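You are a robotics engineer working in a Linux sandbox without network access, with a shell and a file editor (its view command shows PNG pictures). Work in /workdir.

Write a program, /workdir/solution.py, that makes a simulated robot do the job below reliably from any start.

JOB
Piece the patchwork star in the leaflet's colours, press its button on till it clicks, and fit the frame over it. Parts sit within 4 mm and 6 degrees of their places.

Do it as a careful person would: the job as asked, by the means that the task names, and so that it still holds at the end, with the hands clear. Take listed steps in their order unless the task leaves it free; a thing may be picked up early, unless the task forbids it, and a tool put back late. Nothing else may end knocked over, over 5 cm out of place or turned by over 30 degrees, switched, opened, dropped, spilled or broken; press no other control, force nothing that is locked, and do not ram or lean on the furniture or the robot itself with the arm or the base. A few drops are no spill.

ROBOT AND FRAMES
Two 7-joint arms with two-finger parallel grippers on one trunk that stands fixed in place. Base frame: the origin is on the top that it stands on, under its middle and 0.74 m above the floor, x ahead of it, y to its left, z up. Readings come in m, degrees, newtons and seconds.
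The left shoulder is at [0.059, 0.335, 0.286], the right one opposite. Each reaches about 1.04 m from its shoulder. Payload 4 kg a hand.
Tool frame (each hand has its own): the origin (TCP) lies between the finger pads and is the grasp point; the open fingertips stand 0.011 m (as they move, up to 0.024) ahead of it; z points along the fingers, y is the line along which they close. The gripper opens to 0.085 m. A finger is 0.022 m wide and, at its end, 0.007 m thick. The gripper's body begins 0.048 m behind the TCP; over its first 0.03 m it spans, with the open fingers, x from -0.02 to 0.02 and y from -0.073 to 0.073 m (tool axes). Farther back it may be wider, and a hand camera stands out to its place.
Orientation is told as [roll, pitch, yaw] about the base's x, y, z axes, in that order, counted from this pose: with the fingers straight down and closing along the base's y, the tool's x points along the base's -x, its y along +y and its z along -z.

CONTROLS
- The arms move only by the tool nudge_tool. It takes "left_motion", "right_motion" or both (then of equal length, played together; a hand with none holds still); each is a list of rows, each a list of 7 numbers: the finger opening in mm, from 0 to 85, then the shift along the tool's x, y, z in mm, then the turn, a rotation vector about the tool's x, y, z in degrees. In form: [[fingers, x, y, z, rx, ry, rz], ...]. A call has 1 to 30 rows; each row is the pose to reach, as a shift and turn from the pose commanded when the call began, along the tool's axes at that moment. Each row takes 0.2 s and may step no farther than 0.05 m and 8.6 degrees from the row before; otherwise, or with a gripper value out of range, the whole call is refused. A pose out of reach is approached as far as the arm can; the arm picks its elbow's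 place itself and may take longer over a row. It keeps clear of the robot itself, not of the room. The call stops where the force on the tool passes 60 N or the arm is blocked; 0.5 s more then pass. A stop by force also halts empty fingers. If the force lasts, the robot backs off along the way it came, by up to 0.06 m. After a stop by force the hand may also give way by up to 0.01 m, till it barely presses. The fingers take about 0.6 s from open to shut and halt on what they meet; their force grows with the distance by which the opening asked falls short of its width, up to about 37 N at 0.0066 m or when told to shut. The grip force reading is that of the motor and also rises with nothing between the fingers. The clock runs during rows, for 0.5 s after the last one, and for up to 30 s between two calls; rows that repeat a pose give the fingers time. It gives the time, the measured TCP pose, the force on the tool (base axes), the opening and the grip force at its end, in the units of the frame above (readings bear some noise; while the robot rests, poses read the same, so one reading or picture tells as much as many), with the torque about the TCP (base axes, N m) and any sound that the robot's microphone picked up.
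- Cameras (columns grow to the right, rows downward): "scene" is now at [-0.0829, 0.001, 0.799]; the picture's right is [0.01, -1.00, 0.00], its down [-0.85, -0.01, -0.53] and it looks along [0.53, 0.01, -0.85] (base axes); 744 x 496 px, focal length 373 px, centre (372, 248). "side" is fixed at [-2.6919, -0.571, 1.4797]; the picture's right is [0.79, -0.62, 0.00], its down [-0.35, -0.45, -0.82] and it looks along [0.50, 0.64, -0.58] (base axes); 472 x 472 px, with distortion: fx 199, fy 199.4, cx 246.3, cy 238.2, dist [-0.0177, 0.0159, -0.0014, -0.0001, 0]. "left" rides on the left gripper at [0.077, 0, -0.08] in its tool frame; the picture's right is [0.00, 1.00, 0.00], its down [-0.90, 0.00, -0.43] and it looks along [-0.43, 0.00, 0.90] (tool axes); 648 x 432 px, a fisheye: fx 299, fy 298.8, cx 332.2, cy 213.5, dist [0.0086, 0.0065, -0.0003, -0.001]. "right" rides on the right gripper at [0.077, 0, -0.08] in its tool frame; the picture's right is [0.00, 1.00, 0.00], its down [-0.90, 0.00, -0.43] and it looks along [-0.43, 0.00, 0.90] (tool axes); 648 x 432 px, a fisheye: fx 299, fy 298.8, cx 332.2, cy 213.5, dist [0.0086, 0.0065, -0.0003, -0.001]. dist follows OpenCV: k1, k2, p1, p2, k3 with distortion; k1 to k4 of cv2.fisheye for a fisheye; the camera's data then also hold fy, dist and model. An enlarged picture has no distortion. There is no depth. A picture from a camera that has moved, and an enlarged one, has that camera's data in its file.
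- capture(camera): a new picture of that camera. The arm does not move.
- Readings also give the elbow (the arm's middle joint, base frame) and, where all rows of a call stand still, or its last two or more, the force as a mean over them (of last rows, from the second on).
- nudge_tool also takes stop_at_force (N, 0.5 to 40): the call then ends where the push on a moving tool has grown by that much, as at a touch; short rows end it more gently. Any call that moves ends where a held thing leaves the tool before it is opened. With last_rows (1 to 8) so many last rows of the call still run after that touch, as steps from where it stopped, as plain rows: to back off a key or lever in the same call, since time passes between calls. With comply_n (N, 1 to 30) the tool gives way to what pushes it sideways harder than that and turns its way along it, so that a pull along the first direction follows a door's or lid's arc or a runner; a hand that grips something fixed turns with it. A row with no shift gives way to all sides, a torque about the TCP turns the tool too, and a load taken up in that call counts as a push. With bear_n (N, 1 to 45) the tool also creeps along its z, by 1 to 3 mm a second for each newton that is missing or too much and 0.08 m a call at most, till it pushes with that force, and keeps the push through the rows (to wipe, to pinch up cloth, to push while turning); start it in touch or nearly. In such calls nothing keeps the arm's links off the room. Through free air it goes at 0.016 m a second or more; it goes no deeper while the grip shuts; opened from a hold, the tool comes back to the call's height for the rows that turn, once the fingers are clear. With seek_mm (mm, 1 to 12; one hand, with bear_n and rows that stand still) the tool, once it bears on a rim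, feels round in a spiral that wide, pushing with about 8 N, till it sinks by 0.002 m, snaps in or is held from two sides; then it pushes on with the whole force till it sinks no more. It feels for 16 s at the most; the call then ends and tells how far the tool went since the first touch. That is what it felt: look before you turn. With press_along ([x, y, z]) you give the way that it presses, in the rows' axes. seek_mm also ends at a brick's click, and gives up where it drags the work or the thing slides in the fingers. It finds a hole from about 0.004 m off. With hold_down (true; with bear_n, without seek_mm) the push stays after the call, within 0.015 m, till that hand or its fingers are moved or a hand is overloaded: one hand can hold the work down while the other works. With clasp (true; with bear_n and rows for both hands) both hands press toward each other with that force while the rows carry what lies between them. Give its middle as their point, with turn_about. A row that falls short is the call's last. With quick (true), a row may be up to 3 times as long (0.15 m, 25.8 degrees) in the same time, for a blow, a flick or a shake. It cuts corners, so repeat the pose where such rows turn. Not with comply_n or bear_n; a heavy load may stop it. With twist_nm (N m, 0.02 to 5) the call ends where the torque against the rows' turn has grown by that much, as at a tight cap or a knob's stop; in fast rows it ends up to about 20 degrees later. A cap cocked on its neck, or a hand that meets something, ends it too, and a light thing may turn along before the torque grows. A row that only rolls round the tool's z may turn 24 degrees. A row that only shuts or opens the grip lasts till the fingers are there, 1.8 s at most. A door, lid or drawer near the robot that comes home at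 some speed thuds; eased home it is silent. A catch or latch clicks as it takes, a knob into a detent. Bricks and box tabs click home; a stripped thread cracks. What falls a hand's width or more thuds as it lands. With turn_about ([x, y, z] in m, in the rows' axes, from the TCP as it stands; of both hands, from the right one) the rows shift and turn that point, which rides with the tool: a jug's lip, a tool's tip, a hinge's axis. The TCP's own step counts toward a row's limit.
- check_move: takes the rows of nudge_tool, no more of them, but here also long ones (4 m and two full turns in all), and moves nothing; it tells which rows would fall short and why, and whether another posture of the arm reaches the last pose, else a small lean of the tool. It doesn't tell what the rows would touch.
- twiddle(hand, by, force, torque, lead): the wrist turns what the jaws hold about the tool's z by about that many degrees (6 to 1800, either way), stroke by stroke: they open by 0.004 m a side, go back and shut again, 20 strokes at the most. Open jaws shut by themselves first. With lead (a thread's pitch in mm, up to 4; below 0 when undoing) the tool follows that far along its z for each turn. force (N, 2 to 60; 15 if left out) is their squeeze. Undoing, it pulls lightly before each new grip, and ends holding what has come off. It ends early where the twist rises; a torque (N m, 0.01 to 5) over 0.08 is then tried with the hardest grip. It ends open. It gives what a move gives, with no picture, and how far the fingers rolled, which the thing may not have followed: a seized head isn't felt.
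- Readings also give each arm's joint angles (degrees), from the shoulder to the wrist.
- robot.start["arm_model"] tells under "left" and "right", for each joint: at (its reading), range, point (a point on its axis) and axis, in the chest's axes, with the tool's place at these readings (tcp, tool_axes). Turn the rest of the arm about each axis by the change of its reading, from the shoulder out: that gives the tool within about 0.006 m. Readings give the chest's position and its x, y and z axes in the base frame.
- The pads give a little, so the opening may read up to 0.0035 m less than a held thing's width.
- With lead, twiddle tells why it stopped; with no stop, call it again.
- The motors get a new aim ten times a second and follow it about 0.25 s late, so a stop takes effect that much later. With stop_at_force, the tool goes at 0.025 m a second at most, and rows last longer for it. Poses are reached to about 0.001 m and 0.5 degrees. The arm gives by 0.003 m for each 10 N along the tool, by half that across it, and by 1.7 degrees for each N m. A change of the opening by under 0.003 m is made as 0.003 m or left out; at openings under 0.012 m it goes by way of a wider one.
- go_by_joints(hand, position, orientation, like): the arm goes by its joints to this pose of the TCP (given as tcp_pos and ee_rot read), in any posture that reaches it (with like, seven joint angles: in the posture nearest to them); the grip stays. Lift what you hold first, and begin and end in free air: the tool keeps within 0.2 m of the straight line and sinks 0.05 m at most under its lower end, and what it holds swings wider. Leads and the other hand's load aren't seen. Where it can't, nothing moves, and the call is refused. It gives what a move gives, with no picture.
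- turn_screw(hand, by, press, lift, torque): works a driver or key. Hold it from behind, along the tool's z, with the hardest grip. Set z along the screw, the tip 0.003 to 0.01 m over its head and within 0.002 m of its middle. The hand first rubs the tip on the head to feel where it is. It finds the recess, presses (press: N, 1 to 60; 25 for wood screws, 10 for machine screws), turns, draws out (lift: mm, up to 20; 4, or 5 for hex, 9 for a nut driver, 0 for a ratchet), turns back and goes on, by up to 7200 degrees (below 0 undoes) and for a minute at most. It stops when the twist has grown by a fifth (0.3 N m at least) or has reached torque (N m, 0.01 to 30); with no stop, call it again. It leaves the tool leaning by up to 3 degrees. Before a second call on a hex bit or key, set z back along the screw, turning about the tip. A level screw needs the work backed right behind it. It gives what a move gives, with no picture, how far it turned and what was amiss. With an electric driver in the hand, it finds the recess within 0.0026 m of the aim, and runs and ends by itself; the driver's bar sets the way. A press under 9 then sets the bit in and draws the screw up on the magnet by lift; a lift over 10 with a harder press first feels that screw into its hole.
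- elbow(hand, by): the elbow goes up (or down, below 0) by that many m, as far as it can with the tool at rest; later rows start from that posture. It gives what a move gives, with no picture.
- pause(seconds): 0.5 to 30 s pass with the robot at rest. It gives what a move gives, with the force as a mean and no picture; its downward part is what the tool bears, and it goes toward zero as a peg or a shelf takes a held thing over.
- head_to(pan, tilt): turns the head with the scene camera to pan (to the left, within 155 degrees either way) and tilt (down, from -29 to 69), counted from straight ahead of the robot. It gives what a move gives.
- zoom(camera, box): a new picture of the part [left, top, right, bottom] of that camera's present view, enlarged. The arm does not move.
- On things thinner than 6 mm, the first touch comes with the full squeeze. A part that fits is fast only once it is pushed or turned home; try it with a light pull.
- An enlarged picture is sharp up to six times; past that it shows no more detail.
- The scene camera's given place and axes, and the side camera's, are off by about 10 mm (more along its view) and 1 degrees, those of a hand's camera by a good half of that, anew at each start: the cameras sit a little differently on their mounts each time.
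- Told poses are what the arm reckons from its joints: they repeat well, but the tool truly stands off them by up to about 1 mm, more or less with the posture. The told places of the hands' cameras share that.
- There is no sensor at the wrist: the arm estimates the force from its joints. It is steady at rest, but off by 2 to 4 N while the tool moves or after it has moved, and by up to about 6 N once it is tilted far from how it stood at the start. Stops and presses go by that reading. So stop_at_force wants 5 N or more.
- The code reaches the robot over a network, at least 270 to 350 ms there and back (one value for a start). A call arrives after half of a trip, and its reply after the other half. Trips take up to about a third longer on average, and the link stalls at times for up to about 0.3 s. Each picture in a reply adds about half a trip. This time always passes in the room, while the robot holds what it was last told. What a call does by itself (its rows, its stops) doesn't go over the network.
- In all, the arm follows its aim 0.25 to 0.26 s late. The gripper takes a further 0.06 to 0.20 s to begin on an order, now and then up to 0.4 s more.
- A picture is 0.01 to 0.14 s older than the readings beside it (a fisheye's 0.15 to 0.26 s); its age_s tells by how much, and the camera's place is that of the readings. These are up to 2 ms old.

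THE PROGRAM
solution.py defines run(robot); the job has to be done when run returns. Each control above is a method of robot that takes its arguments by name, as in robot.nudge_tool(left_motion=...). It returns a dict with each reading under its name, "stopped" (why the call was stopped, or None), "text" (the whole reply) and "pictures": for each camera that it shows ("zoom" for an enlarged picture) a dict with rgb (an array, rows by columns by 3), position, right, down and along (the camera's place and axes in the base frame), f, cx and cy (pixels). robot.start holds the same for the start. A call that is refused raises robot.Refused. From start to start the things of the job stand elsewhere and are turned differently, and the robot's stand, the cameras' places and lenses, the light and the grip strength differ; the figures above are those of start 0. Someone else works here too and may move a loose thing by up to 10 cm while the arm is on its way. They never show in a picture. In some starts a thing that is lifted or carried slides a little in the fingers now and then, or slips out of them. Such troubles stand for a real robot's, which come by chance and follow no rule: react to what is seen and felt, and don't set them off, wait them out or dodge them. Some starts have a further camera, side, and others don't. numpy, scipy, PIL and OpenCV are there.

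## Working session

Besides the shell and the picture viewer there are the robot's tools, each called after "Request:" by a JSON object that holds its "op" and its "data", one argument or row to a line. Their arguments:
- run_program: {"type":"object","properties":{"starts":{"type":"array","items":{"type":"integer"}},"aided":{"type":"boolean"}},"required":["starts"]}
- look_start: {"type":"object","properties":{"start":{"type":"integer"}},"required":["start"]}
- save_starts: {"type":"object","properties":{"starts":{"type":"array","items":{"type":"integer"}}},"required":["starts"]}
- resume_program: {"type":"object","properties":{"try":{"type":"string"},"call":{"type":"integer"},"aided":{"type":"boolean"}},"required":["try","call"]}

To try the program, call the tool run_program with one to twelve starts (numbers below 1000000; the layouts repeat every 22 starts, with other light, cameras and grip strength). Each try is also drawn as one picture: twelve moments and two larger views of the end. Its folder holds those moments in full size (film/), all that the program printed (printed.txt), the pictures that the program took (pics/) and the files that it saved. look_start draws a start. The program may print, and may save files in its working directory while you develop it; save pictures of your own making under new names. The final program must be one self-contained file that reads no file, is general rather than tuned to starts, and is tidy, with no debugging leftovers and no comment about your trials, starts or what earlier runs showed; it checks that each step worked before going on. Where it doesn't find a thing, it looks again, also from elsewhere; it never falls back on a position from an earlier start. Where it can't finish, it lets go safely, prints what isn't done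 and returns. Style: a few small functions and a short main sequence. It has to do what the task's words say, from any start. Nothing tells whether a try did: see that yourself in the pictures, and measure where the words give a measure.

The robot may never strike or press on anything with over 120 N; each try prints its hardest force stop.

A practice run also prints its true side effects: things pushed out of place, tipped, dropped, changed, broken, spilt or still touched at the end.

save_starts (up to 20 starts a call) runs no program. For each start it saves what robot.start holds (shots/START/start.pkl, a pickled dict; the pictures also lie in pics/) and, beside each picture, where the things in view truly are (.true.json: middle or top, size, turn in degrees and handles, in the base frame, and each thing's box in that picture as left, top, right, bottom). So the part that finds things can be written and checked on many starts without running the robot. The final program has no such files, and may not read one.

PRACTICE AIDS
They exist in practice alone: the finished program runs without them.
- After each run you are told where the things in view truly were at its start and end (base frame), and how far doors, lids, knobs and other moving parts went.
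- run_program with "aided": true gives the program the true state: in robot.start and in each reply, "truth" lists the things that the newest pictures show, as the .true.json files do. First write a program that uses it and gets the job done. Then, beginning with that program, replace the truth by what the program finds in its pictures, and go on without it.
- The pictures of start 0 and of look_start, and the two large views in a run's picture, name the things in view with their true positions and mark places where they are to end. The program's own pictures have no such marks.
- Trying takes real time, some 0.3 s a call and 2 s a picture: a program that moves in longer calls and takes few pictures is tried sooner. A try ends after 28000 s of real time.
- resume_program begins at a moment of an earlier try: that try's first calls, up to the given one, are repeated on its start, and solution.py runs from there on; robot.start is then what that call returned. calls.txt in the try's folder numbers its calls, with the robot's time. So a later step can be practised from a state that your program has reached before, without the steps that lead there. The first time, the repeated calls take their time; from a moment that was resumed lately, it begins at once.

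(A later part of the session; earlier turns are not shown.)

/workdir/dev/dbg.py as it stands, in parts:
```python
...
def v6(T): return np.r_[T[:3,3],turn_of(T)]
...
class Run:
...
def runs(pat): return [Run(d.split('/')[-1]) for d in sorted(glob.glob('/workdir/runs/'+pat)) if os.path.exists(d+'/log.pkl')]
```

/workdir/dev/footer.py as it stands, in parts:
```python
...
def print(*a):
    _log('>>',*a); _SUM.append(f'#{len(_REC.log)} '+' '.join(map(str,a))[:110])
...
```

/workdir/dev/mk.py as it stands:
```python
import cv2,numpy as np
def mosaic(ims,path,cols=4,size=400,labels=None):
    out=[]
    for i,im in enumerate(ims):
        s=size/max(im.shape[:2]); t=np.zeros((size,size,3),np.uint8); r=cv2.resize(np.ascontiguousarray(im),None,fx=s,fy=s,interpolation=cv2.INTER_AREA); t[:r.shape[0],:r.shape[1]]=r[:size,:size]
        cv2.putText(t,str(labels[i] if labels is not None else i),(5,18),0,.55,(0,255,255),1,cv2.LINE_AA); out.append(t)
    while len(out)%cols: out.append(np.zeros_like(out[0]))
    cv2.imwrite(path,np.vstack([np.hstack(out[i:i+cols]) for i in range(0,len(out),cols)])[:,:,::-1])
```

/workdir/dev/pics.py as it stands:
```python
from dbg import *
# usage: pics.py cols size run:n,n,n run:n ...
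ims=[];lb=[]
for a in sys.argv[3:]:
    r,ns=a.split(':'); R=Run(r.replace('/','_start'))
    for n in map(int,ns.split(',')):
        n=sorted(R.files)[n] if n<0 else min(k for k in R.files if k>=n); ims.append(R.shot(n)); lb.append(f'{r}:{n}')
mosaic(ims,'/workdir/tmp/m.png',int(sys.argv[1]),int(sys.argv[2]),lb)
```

Request:
{"op": "run_program", "data": {
  "starts": [1,2,3]
}}

```text
start 1: the program ran to its end; ended at 519 s after 305 calls; force stops 0; side effects: none; picture: runs/011_start1/film.png
truly, at the start (base frame, m): cream square patch middle [0.127, -0.12, 0.019], turned 45.0 degrees; cream square patch middle [0.184, -0.064, 0.019], turned 45.0 degrees; cream square patch middle [0.24, -0.007, 0.019], turned 45.0 degrees; cream square patch middle [0.297, 0.049, 0.019], turned 45.0 degrees; pink triangle patch middle [0.715, 0.104, 0.019], turned 45.0 degrees; pink triangle patch middle [0.763, 0.152, 0.019], turned 45.0 degrees; pink triangle patch middle [0.811, 0.2, 0.019], turned 45.0 degrees; pink triangle patch middle [0.859, 0.248, 0.019], turned 45.0 degrees; red diamond patch middle [0.35, -0.227, 0.019], turned 135.0 degrees; blue diamond patch middle [0.209, -0.187, 0.019], turned 135.0 degrees; orange diamond patch middle [0.361, -0.035, 0.019], turned 135.0 degrees; green diamond patch middle [0.401, -0.176, 0.019], turned 135.0 degrees; red diamond patch middle [0.31, -0.086, 0.019], turned 135.0 degrees; blue diamond patch middle [0.452, -0.125, 0.019], turned 135.0 degrees; orange diamond patch middle [0.299, -0.278, 0.019], turned 135.0 degrees; green diamond patch middle [0.26, -0.136, 0.019], turned 135.0 degrees
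truly, at the end (base frame, m): cream square patch middle [0.563, 0.088, 0.031], turned 135.0 degrees; cream square patch middle [0.478, 0.002, 0.031], turned 45.0 degrees; cream square patch middle [0.392, 0.087, 0.031], turned 45.0 degrees; cream square patch middle [0.477, 0.174, 0.031], turned 45.0 degrees; pink triangle patch middle [0.525, 0.135, 0.031], turned 44.0 degrees; pink triangle patch middle [0.428, 0.136, 0.031], turned 135.0 degrees; pink triangle patch middle [0.43, 0.039, 0.031], turned -135.0 degrees; pink triangle patch middle [0.525, 0.04, 0.031], turned -45.0 degrees; red diamond patch middle [0.46, 0.044, 0.031], turned 67.0 degrees; blue diamond patch middle [0.494, 0.045, 0.031], turned 112.0 degrees; orange diamond patch middle [0.434, 0.106, 0.031], turned 158.0 degrees; green diamond patch middle [0.434, 0.07, 0.031], turned -157.0 degrees; red diamond patch middle [0.495, 0.132, 0.031], turned -112.0 degrees; blue diamond patch middle [0.459, 0.131, 0.031], turned 113.0 degrees; orange diamond patch middle [0.52, 0.07, 0.031], turned 158.0 degrees; green diamond patch middle [0.52, 0.105, 0.031], turned -157.0 degrees
#158 Trouble: the orange diamond does not go in
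#263 Trouble: the arm fell short
#273 Trouble: the fingers cannot get at the brass button
#283 Trouble: the fingers cannot get at the brass button
#293 Trouble: the fingers cannot get at the brass button
#305 Not done: brass button, brown frame | real 751 cpu 57

start 2: the program ran to its end; ended at 565 s after 303 calls; force stops 0; side effects: none; picture: runs/011_start2/film.png
truly, at the start (base frame, m): cream square patch middle [0.425, -0.345, 0.019], turned 90.0 degrees; cream square patch middle [0.425, -0.265, 0.019], turned 90.0 degrees; cream square patch middle [0.425, -0.185, 0.019], turned 90.0 degrees; cream square patch middle [0.425, -0.105, 0.019], turned 90.0 degrees; pink triangle patch middle [0.682, 0.229, 0.019], turned 90.0 degrees; pink triangle patch middle [0.682, 0.297, 0.019], turned 90.0 degrees; pink triangle patch middle [0.682, 0.365, 0.019], turned 90.0 degrees; pink triangle patch middle [0.682, 0.433, 0.019], turned 90.0 degrees; red diamond patch middle [0.658, -0.263, 0.019], turned 180.0 degrees; blue diamond patch middle [0.53, -0.335, 0.019], turned 180.0 degrees; orange diamond patch middle [0.53, -0.119, 0.019], turned 180.0 degrees; green diamond patch middle [0.658, -0.191, 0.019], turned 180.0 degrees; red diamond patch middle [0.53, -0.191, 0.019], turned 180.0 degrees; blue diamond patch middle [0.658, -0.119, 0.019], turned 180.0 degrees; orange diamond patch middle [0.658, -0.335, 0.019], turned 180.0 degrees; green diamond patch middle [0.53, -0.263, 0.019], turned 180.0 degrees
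truly, at the end (base frame, m): cream square patch middle [0.585, 0.11, 0.031], turned 90.0 degrees; cream square patch middle [0.586, -0.011, 0.031], turned 90.0 degrees; cream square patch middle [0.465, -0.012, 0.031], turned 90.0 degrees; cream square patch middle [0.465, 0.111, 0.031], turned 90.0 degrees; pink triangle patch middle [0.525, 0.118, 0.031], turned 90.0 degrees; pink triangle patch middle [0.458, 0.05, 0.031], turned -180.0 degrees; pink triangle patch middle [0.526, -0.017, 0.031], turned -90.0 degrees; pink triangle patch middle [0.593, 0.05, 0.031], turned -1.0 degrees; red diamond patch middle [0.543, 0.008, 0.031], turned -68.0 degrees; blue diamond patch middle [0.568, 0.032, 0.031], turned 157.0 degrees; orange diamond patch middle [0.482, 0.032, 0.031], turned -157.0 degrees; green diamond patch middle [0.507, 0.008, 0.031], turned -113.0 degrees; red diamond patch middle [0.506, 0.092, 0.031], turned 112.0 degrees; blue diamond patch middle [0.481, 0.068, 0.031], turned 157.0 degrees; orange diamond patch middle [0.568, 0.067, 0.031], turned -159.0 degrees; green diamond patch middle [0.542, 0.092, 0.031], turned -112.0 degrees
#251 Trouble: the arm fell short
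#261 Trouble: the fingers cannot get at the brass button
#271 Trouble: the fingers cannot get at the brass button
#281 Trouble: the fingers cannot get at the brass button
#291 Trouble: the fingers cannot get at the brass button
#303 Not done: brass button, brown frame | real 739 cpu 52

start 3: the program ran to its end; ended at 508 s after 294 calls; force stops 0; side effects: none; picture: runs/011_start3/film.png
truly, at the start (base frame, m): cream square patch middle [0.127, -0.12, 0.019], turned 45.0 degrees; cream square patch middle [0.184, -0.064, 0.019], turned 45.0 degrees; cream square patch middle [0.24, -0.007, 0.019], turned 45.0 degrees; cream square patch middle [0.297, 0.049, 0.019], turned 45.0 degrees; pink triangle patch middle [0.715, 0.104, 0.019], turned 45.0 degrees; pink triangle patch middle [0.763, 0.152, 0.019], turned 45.0 degrees; pink triangle patch middle [0.811, 0.2, 0.019], turned 45.0 degrees; pink triangle patch middle [0.859, 0.248, 0.019], turned 45.0 degrees; red diamond patch middle [0.35, -0.227, 0.019], turned 135.0 degrees; blue diamond patch middle [0.209, -0.187, 0.019], turned 135.0 degrees; orange diamond patch middle [0.361, -0.035, 0.019], turned 135.0 degrees; green diamond patch middle [0.401, -0.176, 0.019], turned 135.0 degrees; red diamond patch middle [0.31, -0.086, 0.019], turned 135.0 degrees; blue diamond patch middle [0.452, -0.125, 0.019], turned 135.0 degrees; orange diamond patch middle [0.299, -0.278, 0.019], turned 135.0 degrees; green diamond patch middle [0.26, -0.136, 0.019], turned 135.0 degrees
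truly, at the end (base frame, m): cream square patch middle [0.563, 0.089, 0.031], turned 135.0 degrees; cream square patch middle [0.477, 0.004, 0.031], turned 45.0 degrees; cream square patch middle [0.391, 0.089, 0.031], turned 45.0 degrees; cream square patch middle [0.477, 0.174, 0.031], turned 45.0 degrees; pink triangle patch middle [0.524, 0.138, 0.031], turned 45.0 degrees; pink triangle patch middle [0.429, 0.137, 0.031], turned 135.0 degrees; pink triangle patch middle [0.428, 0.041, 0.031], turned -135.0 degrees; pink triangle patch middle [0.525, 0.042, 0.031], turned -45.0 degrees; red diamond patch middle [0.458, 0.047, 0.031], turned 68.0 degrees; blue diamond patch middle [0.495, 0.046, 0.031], turned 112.0 degrees; orange diamond patch middle [0.433, 0.107, 0.031], turned 157.0 degrees; green diamond patch middle [0.433, 0.071, 0.031], turned -157.0 degrees; red diamond patch middle [0.494, 0.132, 0.031], turned -112.0 degrees; blue diamond patch middle [0.459, 0.13, 0.031], turned 113.0 degrees; orange diamond patch middle [0.52, 0.071, 0.031], turned 158.0 degrees; green diamond patch middle [0.519, 0.106, 0.031], turned -158.0 degrees
#240 Trouble: the arm fell short
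#252 Trouble: the brass button is not where it was seen
#262 Trouble: the fingers cannot get at the brass button
#272 Trouble: the fingers cannot get at the brass button
#282 Trouble: the fingers cannot get at the brass button
#294 Not done: brass button, brown frame | real 718 cpu 51
```

```bash
cd /workdir
./show 011/1 248 263; ./show 011/2 244 251; ./show 011/3 233 240;  ./show 011/1 154 158; grep -h "^mount" runs/011*/log.txt; ./py pics.py 3 450 011/1:256,261,-1 011/2:249,-1 011/3:-1
```

```text
#248 t426.8 l n2 g42 [521.0 105.6 95.6] [0.3 -0.2 179.9] F [0.8 0.1 -1.3] gap 42.5 OFF [0.1 -0.2 0.3][-0.2 0.0 -0.2]
#249 fit misfit green diamond s=0.81 [519.1 105.1 20.3] yaw 22.1 tilt 1.5 d [-0.9 -0.3 -1.0 1.5 -0.2 -0.4]
#250 t429.4 l n5 g40 [615.3 -21.3 95.0] [-0.1 -0.1 -180.0] F [1.6 1.9 -0.7] gap 39.1 OFF [0.2 -0.1 -0.3][0.1 0.1 -0.0]
#251 fit measure brass button s=0.67 [614.9 -21.5 9.3] yaw 0.0 tilt 0.0 d [-0.7 0.4 0.0 0.0 0.0 0.0]
#251 fit measure brass button s=0.24 [620.1 -22.3 21.3] yaw 0.0 tilt 0.0 d [-0.4 -0.3 0.0 0.0 0.0 0.0]
#251 fit measure brass button s=0.14 [624.6 -20.3 41.3] yaw 0.0 tilt 0.0 d [-4.6 3.0 0.0 0.0 0.0 0.0]
#251 fit measure brass button s=0.65 [614.8 -21.6 9.1] yaw 0.0 tilt 0.0 d [-0.3 -0.4 0.0 0.0 0.0 0.0]
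#252 t431.7 l n2 g40 [615.0 -21.2 53.2] [-0.1 -0.1 -180.0] F [1.6 1.1 -0.3] gap 39.1 OFF [0.1 0.3 -0.6][0.1 0.1 -0.0]
#253 t433.7 l n6 g40 [615.6 -21.7 35.4] [-0.1 -0.1 -180.0] F [0.3 0.0 -0.3] gap 39.1 OFF [0.7 -0.2 -0.4][0.1 0.1 -0.0]
#254 t435.8 l n2 g16 [615.6 -21.8 35.7] [-0.1 -0.1 -180.0] F [0.5 -0.1 0.1] gap 24.1 OFF [0.5 -0.2 0.0][0.1 0.1 -0.0]
#255 t438.4 l n9 g16 [476.5 88.1 86.4] [-0.1 -0.1 -180.0] F [0.2 0.1 -0.3] gap 24.1 OFF [-0.6 -0.0 0.6][0.1 0.1 0.0]
#256 fit measure_load brass button s=0.79 [476.2 87.3 60.1] yaw -0.0 tilt 0.1 d [-0.3 -0.8 0.3 -0.1 0.0 -0.0]
#257 fit measure_tray wooden tray s=0.81 [477.3 88.0 21.6] yaw 45.0 tilt 0.0 d [0.1 -0.2 0.3 0.0 0.0 -0.0]
#258 t440.7 l n2 g16 [477.5 87.3 77.4] [-0.1 0.4 -180.0] F [0.4 2.1 1.3] gap 24.1 OFF [-0.4 -0.7 -0.3][-0.0 -0.3 -0.0]
#259 t442.5 l n5 g16 [477.7 88.0 69.3] [-0.1 0.3 -180.0] F [-1.0 1.0 3.9] gap 24.1 OFF [-0.2 0.0 1.1][-0.0 -0.2 -0.0]
#260 t447.3 l n20 g16 [478.3 88.3 65.2] [0.0 0.4 -180.0] F [-9.6 6.1 31.2] gap 24.1 heard: snap OFF [0.4 0.3 15.0][-0.1 -0.3 -0.0]
#262 t449.6 l n2 g32 [478.0 88.5 65.1] [-0.1 0.3 -180.0] F [-1.3 0.9 1.0] gap 32.6 OFF [0.0 0.0 0.0][0.0 -0.0 -0.0]
#263 t450.8 l n2 g32 [478.2 87.9 80.8] [-0.1 0.3 -180.0] F [-0.4 0.9 -0.4] gap 32.6 OFF [0.0 0.0 0.0][0.0 -0.0 -0.0]
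>> Trouble: the arm fell short
#244 fit measure_load brass button s=0.84 [524.0 50.4 59.3] yaw 0.1 tilt 0.1 d [0.2 -0.6 0.5 0.1 -0.1 -0.0]
#245 fit measure_tray wooden tray s=0.67 [525.2 49.5 20.7] yaw 89.8 tilt 0.0 d [-1.2 -0.8 -0.3 0.0 0.0 -0.1]
#246 t459.0 l n2 g16 [525.6 49.6 77.1] [-0.1 0.0 89.6] F [1.7 -0.9 1.6] gap 24.0 OFF [0.4 -0.2 0.3][0.1 -0.1 -0.2]
#247 t460.9 l n5 g16 [525.6 50.0 69.1] [-0.1 0.0 89.6] F [0.2 -1.1 6.3] gap 24.0 OFF [0.4 0.2 1.8][0.1 -0.1 -0.2]
#248 t465.7 l n20 g16 [525.6 48.9 64.8] [-0.2 0.0 89.6] F [-5.7 1.3 28.9] gap 24.0 OFF [0.4 -0.9 15.5][0.1 -0.2 -0.2]
#250 t468.8 l n2 g32 [525.7 49.0 64.9] [-0.1 0.0 89.6] F [1.9 -1.5 2.7] gap 32.0 OFF [0.0 0.0 0.0][-0.0 -0.0 -0.0]
#251 t470.1 l n2 g32 [525.3 50.0 79.1] [-0.1 0.0 89.6] F [1.8 -1.5 1.1] gap 32.0 OFF [0.0 0.0 0.0][-0.0 -0.0 -0.0]
>> Trouble: the arm fell short
#233 fit measure_load brass button s=0.77 [475.0 89.3 58.7] yaw -0.3 tilt 0.9 d [-0.2 0.3 -0.3 -0.0 0.6 0.0]
#234 fit measure_tray wooden tray s=0.79 [476.3 88.8 21.4] yaw 44.6 tilt 0.0 d [-0.3 -0.3 -0.1 0.0 0.0 -0.0]
#235 t407.3 l n2 g16 [475.6 88.7 78.4] [-0.3 0.7 179.7] F [-1.1 0.1 1.7] gap 23.7 OFF [-0.3 -0.2 -0.0][0.2 -0.2 0.1]
#236 t409.1 l n5 g16 [476.1 88.2 69.6] [-0.3 0.6 179.7] F [-2.0 0.7 3.3] gap 23.7 OFF [0.2 -0.7 0.7][0.2 -0.1 0.1]
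#237 t414.0 l n20 g16 [477.8 88.1 65.1] [0.1 0.7 179.8] F [-6.5 3.4 28.2] gap 23.7 OFF [1.9 -0.8 14.2][-0.2 -0.2 0.2]
#239 t416.7 l n2 g32 [477.5 88.3 65.2] [0.1 0.7 179.8] F [-1.9 1.0 0.4] gap 32.4 OFF [0.0 0.0 0.0][0.0 -0.0 0.0]
#240 t417.9 l n2 g32 [476.2 88.8 81.2] [0.1 0.7 179.8] F [-2.1 0.1 -0.1] gap 32.4 OFF [0.0 0.0 0.0][0.0 -0.0 0.0]
>> Trouble: the arm fell short
#154 t270.1 l n9 g26 [434.5 106.6 95.2] [0.0 0.1 134.7] F [0.4 -0.9 -0.1] gap 34.3 OFF [0.2 0.7 0.5][-0.1 -0.1 -0.3]
#155 fit measure_load orange diamond s=0.84 [433.7 106.3 59.7] yaw 157.1 tilt 0.1 d [0.7 0.6 -0.3 -0.1 -0.0 -0.1]
#156 fit measure_tray wooden tray s=0.77 [476.9 88.4 21.7] yaw 45.0 tilt 0.0 d [0.1 0.2 0.2 0.0 0.0 0.0]
#157 t272.3 l n2 g26 [434.6 105.8 86.7] [0.0 0.0 135.2] F [1.1 0.9 1.9] gap 34.3 OFF [-0.1 0.2 -0.3][0.0 0.1 0.2]
#158 t274.7 l n8 g26 [435.5 103.8 72.8] [0.0 0.0 135.2] F [0.4 1.1 0.3] gap 34.3 FORCE row 8 OFF [0.0 0.0 0.0][0.0 0.0 -0.0]
>> Trouble: the orange diamond does not go in
mount left [-1.4 -1.1 -4.0] [-0.11  0.11 -0.37] tray [477.4 88.4 21.3]
mount left [-1.9 2.2 4.0] [-0.15  0.39  0.18] tray [525.6 49.4 20.9]
mount right [1.8 -1.8 -2.7] [0.15 0.11 0.18] tray [524.8 50.7 21.4]
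mount left [4.5 2.5 -3.0] [0.32 0.05 0.3 ] tray [476.3 88.9 21.0]
```

View /workdir/tmp/m.png

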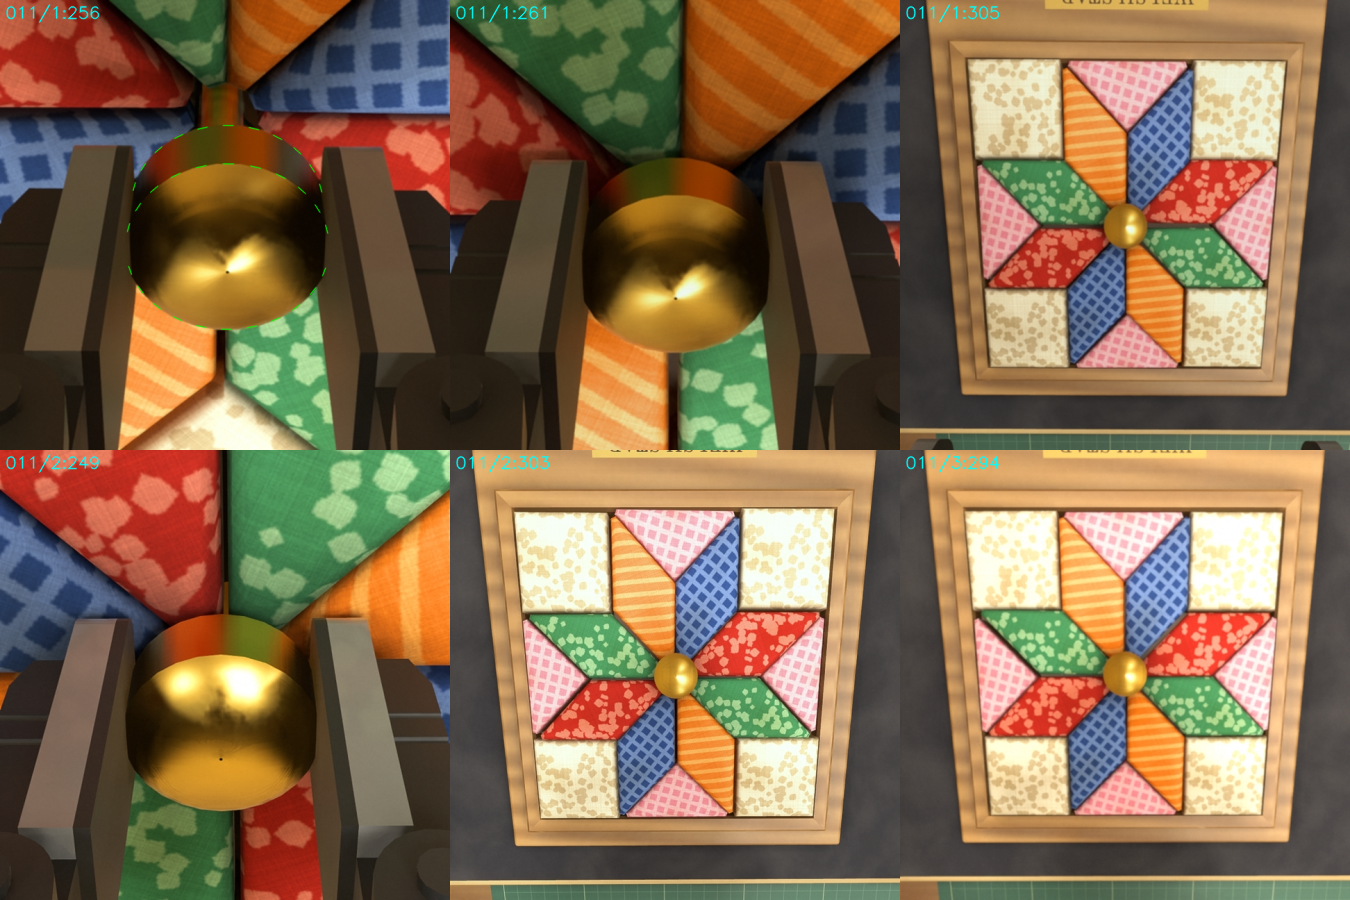

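```bash
cd /workdir; cat > /tmp/t.py <<'E'
from dbg import *
R=Run('011_start1')
for n in (158,260,262,263): print(n,[l for l in R.L[n][2]['text'].split('\n') if not l.startswith(('right','chest','head pan','left_j','left_e','left j'))],np.round(R.L[n][1]['left_motion'][-1],1))
for R in runs('011*'):
    for who in ('measure_load','measure_tray','misfit'):
        fs=[f for f in R.fits if f['who']==who]; d=np.array([v6(inv(f['thing'][2])@f['T']) for f in fs]); s=[f['s'] for f in fs]
        print(R.name,who,'s',np.round([min(s),np.median(s)],2),'max',np.abs(d).max(0),'mean',d.mean(0))
E
./py /tmp/t.py; ./show 011/1 120 158 | grep misfit; ./py pics.py 3 500 011/1:148,155,156
```

```text
158 ['time: 274.7', 'left_tcp_pos: [0.4355, 0.1038, 0.0728]', 'left_force: [0.4, 1.1, 0.3]', 'left_moment: [-0.12, 0.21, 0.2]', 'left_finger_gap: 0.0343', 'left_grasp_force: 39.3', "stopped in row 8 (left hand): the force on the tool changed by as much as was asked; the commanded pose now lies on the row's line, as far along as the tool got"] [26.5  0.1  0.  20.9  0.   0.   0. ]
260 ['time: 447.3', 'left_tcp_pos: [0.4783, 0.0883, 0.0652]', 'left_force: [-9.6, 6.1, 31.2]', 'left_moment: [-0.13, 0.03, 0.29]', 'left_finger_gap: 0.0241', 'left_grasp_force: 40.2', 'heard: snap'] [15.9 -0.   0.  18.   0.  -0.  -0. ]
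262 ['time: 449.6', 'left_tcp_pos: [0.478, 0.0885, 0.0651]', 'left_force: [-1.3, 0.9, 1.0]', 'left_mean force: [-1.3, 1.07, 1.17]', 'left_moment: [-0.22, -0.23, 0.33]', 'left_finger_gap: 0.0326', 'left_grasp_force: 0.0'] [32.1 -0.  -0.   0.   0.  -0.  -0. ]
263 ['time: 450.8', 'left_tcp_pos: [0.4782, 0.0879, 0.0808]', 'left_force: [-0.4, 0.9, -0.4]', 'left_moment: [-0.11, 0.09, 0.23]', 'left_finger_gap: 0.0326', 'left_grasp_force: 0.1'] [ 32.1   0.2  -0.1 -30.5   0.    0.    0. ]
011_start1 measure_load s [0.62 0.78] max [1.45 1.84 1.39 3.45 0.45 0.59] mean [ 0.08  0.41 -0.22  0.25  0.03 -0.12]
011_start1 measure_tray s [0.61 0.76] max [0.58 0.39 0.47 0.   0.   0.1 ] mean [-0.01 -0.02  0.05  0.    0.    0.01]
011_start1 misfit s [0.45 0.78] max [1.51 3.18 1.86 3.08 4.75 2.77] mean [0.08 0.05 0.03 0.07 0.43 0.01]
011_start2 measure_load s [0.71 0.8 ] max [1.21 1.12 1.63 2.54 0.54 0.43] mean [-0.04  0.13 -0.4   0.21 -0.12 -0.06]
011_start2 measure_tray s [0.67 0.75] max [1.19 1.02 0.57 0.   0.   0.1 ] mean [-0.08 -0.01 -0.05  0.    0.   -0.01]
011_start2 misfit s [0.68 0.77] max [3.56 1.99 2.48 1.12 0.98 1.88] mean [-0.76 -0.18 -0.27  0.17  0.11 -0.1 ]
011_start3 measure_load s [0.62 0.77] max [1.06 3.89 2.58 3.46 0.64 0.78] mean [ 0.04 -0.15 -0.55  0.33 -0.05 -0.22]
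011_start3 measure_tray s [0.61 0.73] max [0.89 1.06 0.47 0.   0.   0.12] mean [-0.   -0.    0.02  0.    0.    0.  ]
011_start3 misfit s [0.66 0.77] max [2.14 1.78 2.33 3.36 1.84 3.47] mean [-0.34  0.36 -0.33 -0.12 -0.15 -0.09]
#122 fit misfit pink triangle s=0.81 [523.5 39.7 21.8] yaw -44.3 tilt 0.5 d [-1.0 -1.3 0.8 0.3 -0.4 0.8]
#135 fit misfit red diamond s=0.71 [494.1 132.5 21.5] yaw 66.9 tilt 0.9 d [1.5 1.4 0.0 -0.1 0.9 -0.6]
#148 fit misfit blue diamond s=0.68 [457.2 129.8 21.3] yaw 112.2 tilt 0.2 d [-0.2 2.3 -0.2 -0.2 0.2 -0.2]
```

View /workdir/tmp/m.png

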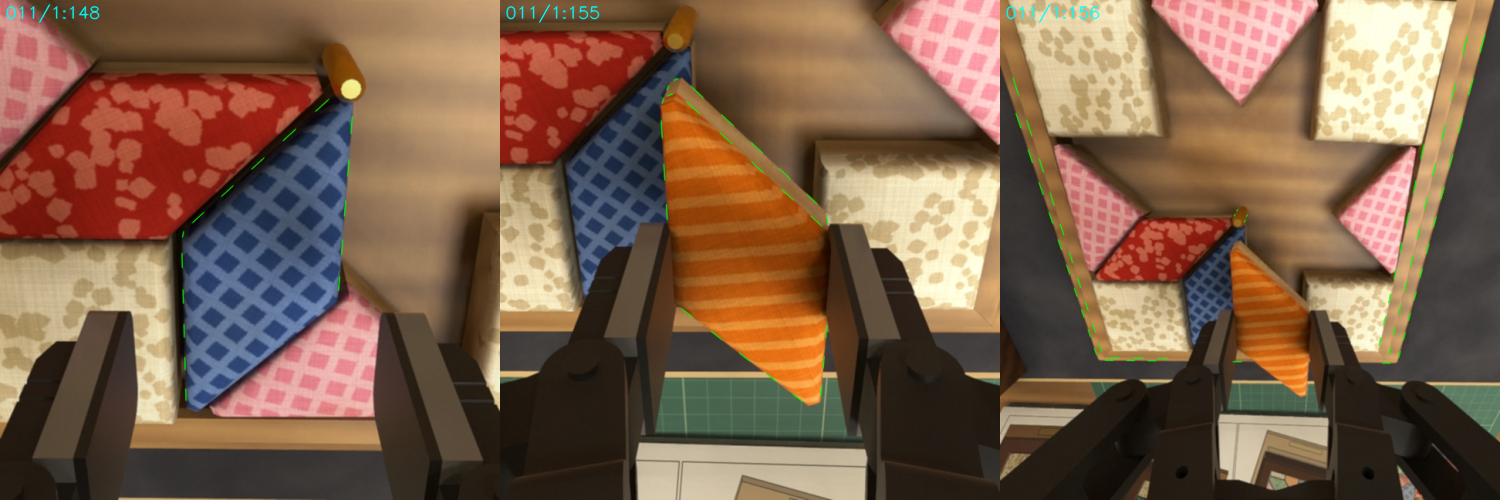

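```bash
cd /workdir && ls -la . src dev && wc -l src/*.py && cat mk.sh
```

```text
.:
total 104
drwxr-xr-x 10 agent agent  4096 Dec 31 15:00 .
drwxr-xr-x 22 root  root   4096 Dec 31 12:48 ..
drwxr-xr-x  2 agent agent  4096 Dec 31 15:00 __pycache__
drwxr-xr-x  2 agent agent  4096 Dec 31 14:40 dev
-rwxr-xr-x  1 agent agent   310 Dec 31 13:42 mk.sh
drwxr-xr-x  2 agent agent  4096 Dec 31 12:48 pics
-rwxr-xr-x  1 agent agent    96 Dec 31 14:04 py
drwxr-xr-x 19 agent agent  4096 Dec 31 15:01 runs
drwxr-xr-x 39 agent agent  4096 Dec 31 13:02 shots
-rwxr-xr-x  1 agent agent   489 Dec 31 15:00 show
-rw-r--r--  1 agent agent 47858 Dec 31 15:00 solution.py
drwxr-xr-x  2 agent agent  4096 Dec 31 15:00 src
drwxr-xr-x  3 agent agent  4096 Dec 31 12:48 start0
drwxr-xr-x  2 agent agent  4096 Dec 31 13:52 tmp

dev:
total 136
drwxr-xr-x  2 agent agent 4096 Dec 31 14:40 .
drwxr-xr-x 10 agent agent 4096 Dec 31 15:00 ..
-rw-r--r--  1 agent agent 1787 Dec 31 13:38 col.py
-rw-r--r--  1 agent agent 2489 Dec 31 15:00 dbg.py
-rw-r--r--  1 agent agent 2890 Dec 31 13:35 fit2.py
-rw-r--r--  1 agent agent 1764 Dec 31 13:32 fit3.py
-rw-r--r--  1 agent agent 1015 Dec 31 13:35 fit4.py
-rw-r--r--  1 agent agent 3119 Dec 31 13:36 fit5.py
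-rw-r--r--  1 agent agent 1826 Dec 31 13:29 fit_tray.py
-rw-r--r--  1 agent agent 2633 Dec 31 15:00 footer.py
-rw-r--r--  1 agent agent 4390 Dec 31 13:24 geo.py
-rw-r--r--  1 agent agent 2465 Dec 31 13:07 lib0.py
-rw-r--r--  1 agent agent  594 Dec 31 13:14 mk.py
-rw-r--r--  1 agent agent  938 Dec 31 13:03 mont.py
-rw-r--r--  1 agent agent 4787 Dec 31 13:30 p2.pkl
-rw-r--r--  1 agent agent 5170 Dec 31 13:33 p3.pkl
-rw-r--r--  1 agent agent 3833 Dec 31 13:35 p4.pkl
-rw-r--r--  1 agent agent 4367 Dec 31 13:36 p5.pkl
-rw-r--r--  1 agent agent  381 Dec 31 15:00 pics.py
-rw-r--r--  1 agent agent 3327 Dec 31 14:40 refine.py
-rw-r--r--  1 agent agent  413 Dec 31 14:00 show.py
-rw-r--r--  1 agent agent 1441 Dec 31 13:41 t1.py
-rw-r--r--  1 agent agent  529 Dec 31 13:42 t2.py
-rw-r--r--  1 agent agent 1005 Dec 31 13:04 tr.py
-rw-r--r--  1 agent agent 2596 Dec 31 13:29 tray.pkl
-rw-r--r--  1 agent agent 1908 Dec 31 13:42 x1.py
-rw-r--r--  1 agent agent  950 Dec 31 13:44 x2.py
-rw-r--r--  1 agent agent 8485 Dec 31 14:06 x3.py

src:
total 64
drwxr-xr-x  2 agent agent  4096 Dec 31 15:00 .
drwxr-xr-x 10 agent agent  4096 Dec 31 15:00 ..
-rw-r--r--  1 agent agent  9303 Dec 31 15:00 a_models.py
-rw-r--r--  1 agent agent 10910 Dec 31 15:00 b_vision.py
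-rw-r--r--  1 agent agent  7186 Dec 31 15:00 c_arm.py
-rw-r--r--  1 agent agent  9613 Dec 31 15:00 d_bench.py
-rw-r--r--  1 agent agent  8213 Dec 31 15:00 e_job.py
  203 src/a_models.py
  193 src/b_vision.py
  134 src/c_arm.py
  197 src/d_bench.py
  181 src/e_job.py
  908 total
#!/bin/bash
# usage: mk.sh [extra files]; builds the dev solution.py (with recorder). "mk.sh clean" builds the final one.
cd /workdir
if [ "$1" = clean ]; then cat src/[a-z]_*.py > solution.py; else cat src/[a-z]_*.py "$@" dev/footer.py > solution.py; fi
python3 -m py_compile solution.py && wc -l solution.py
```

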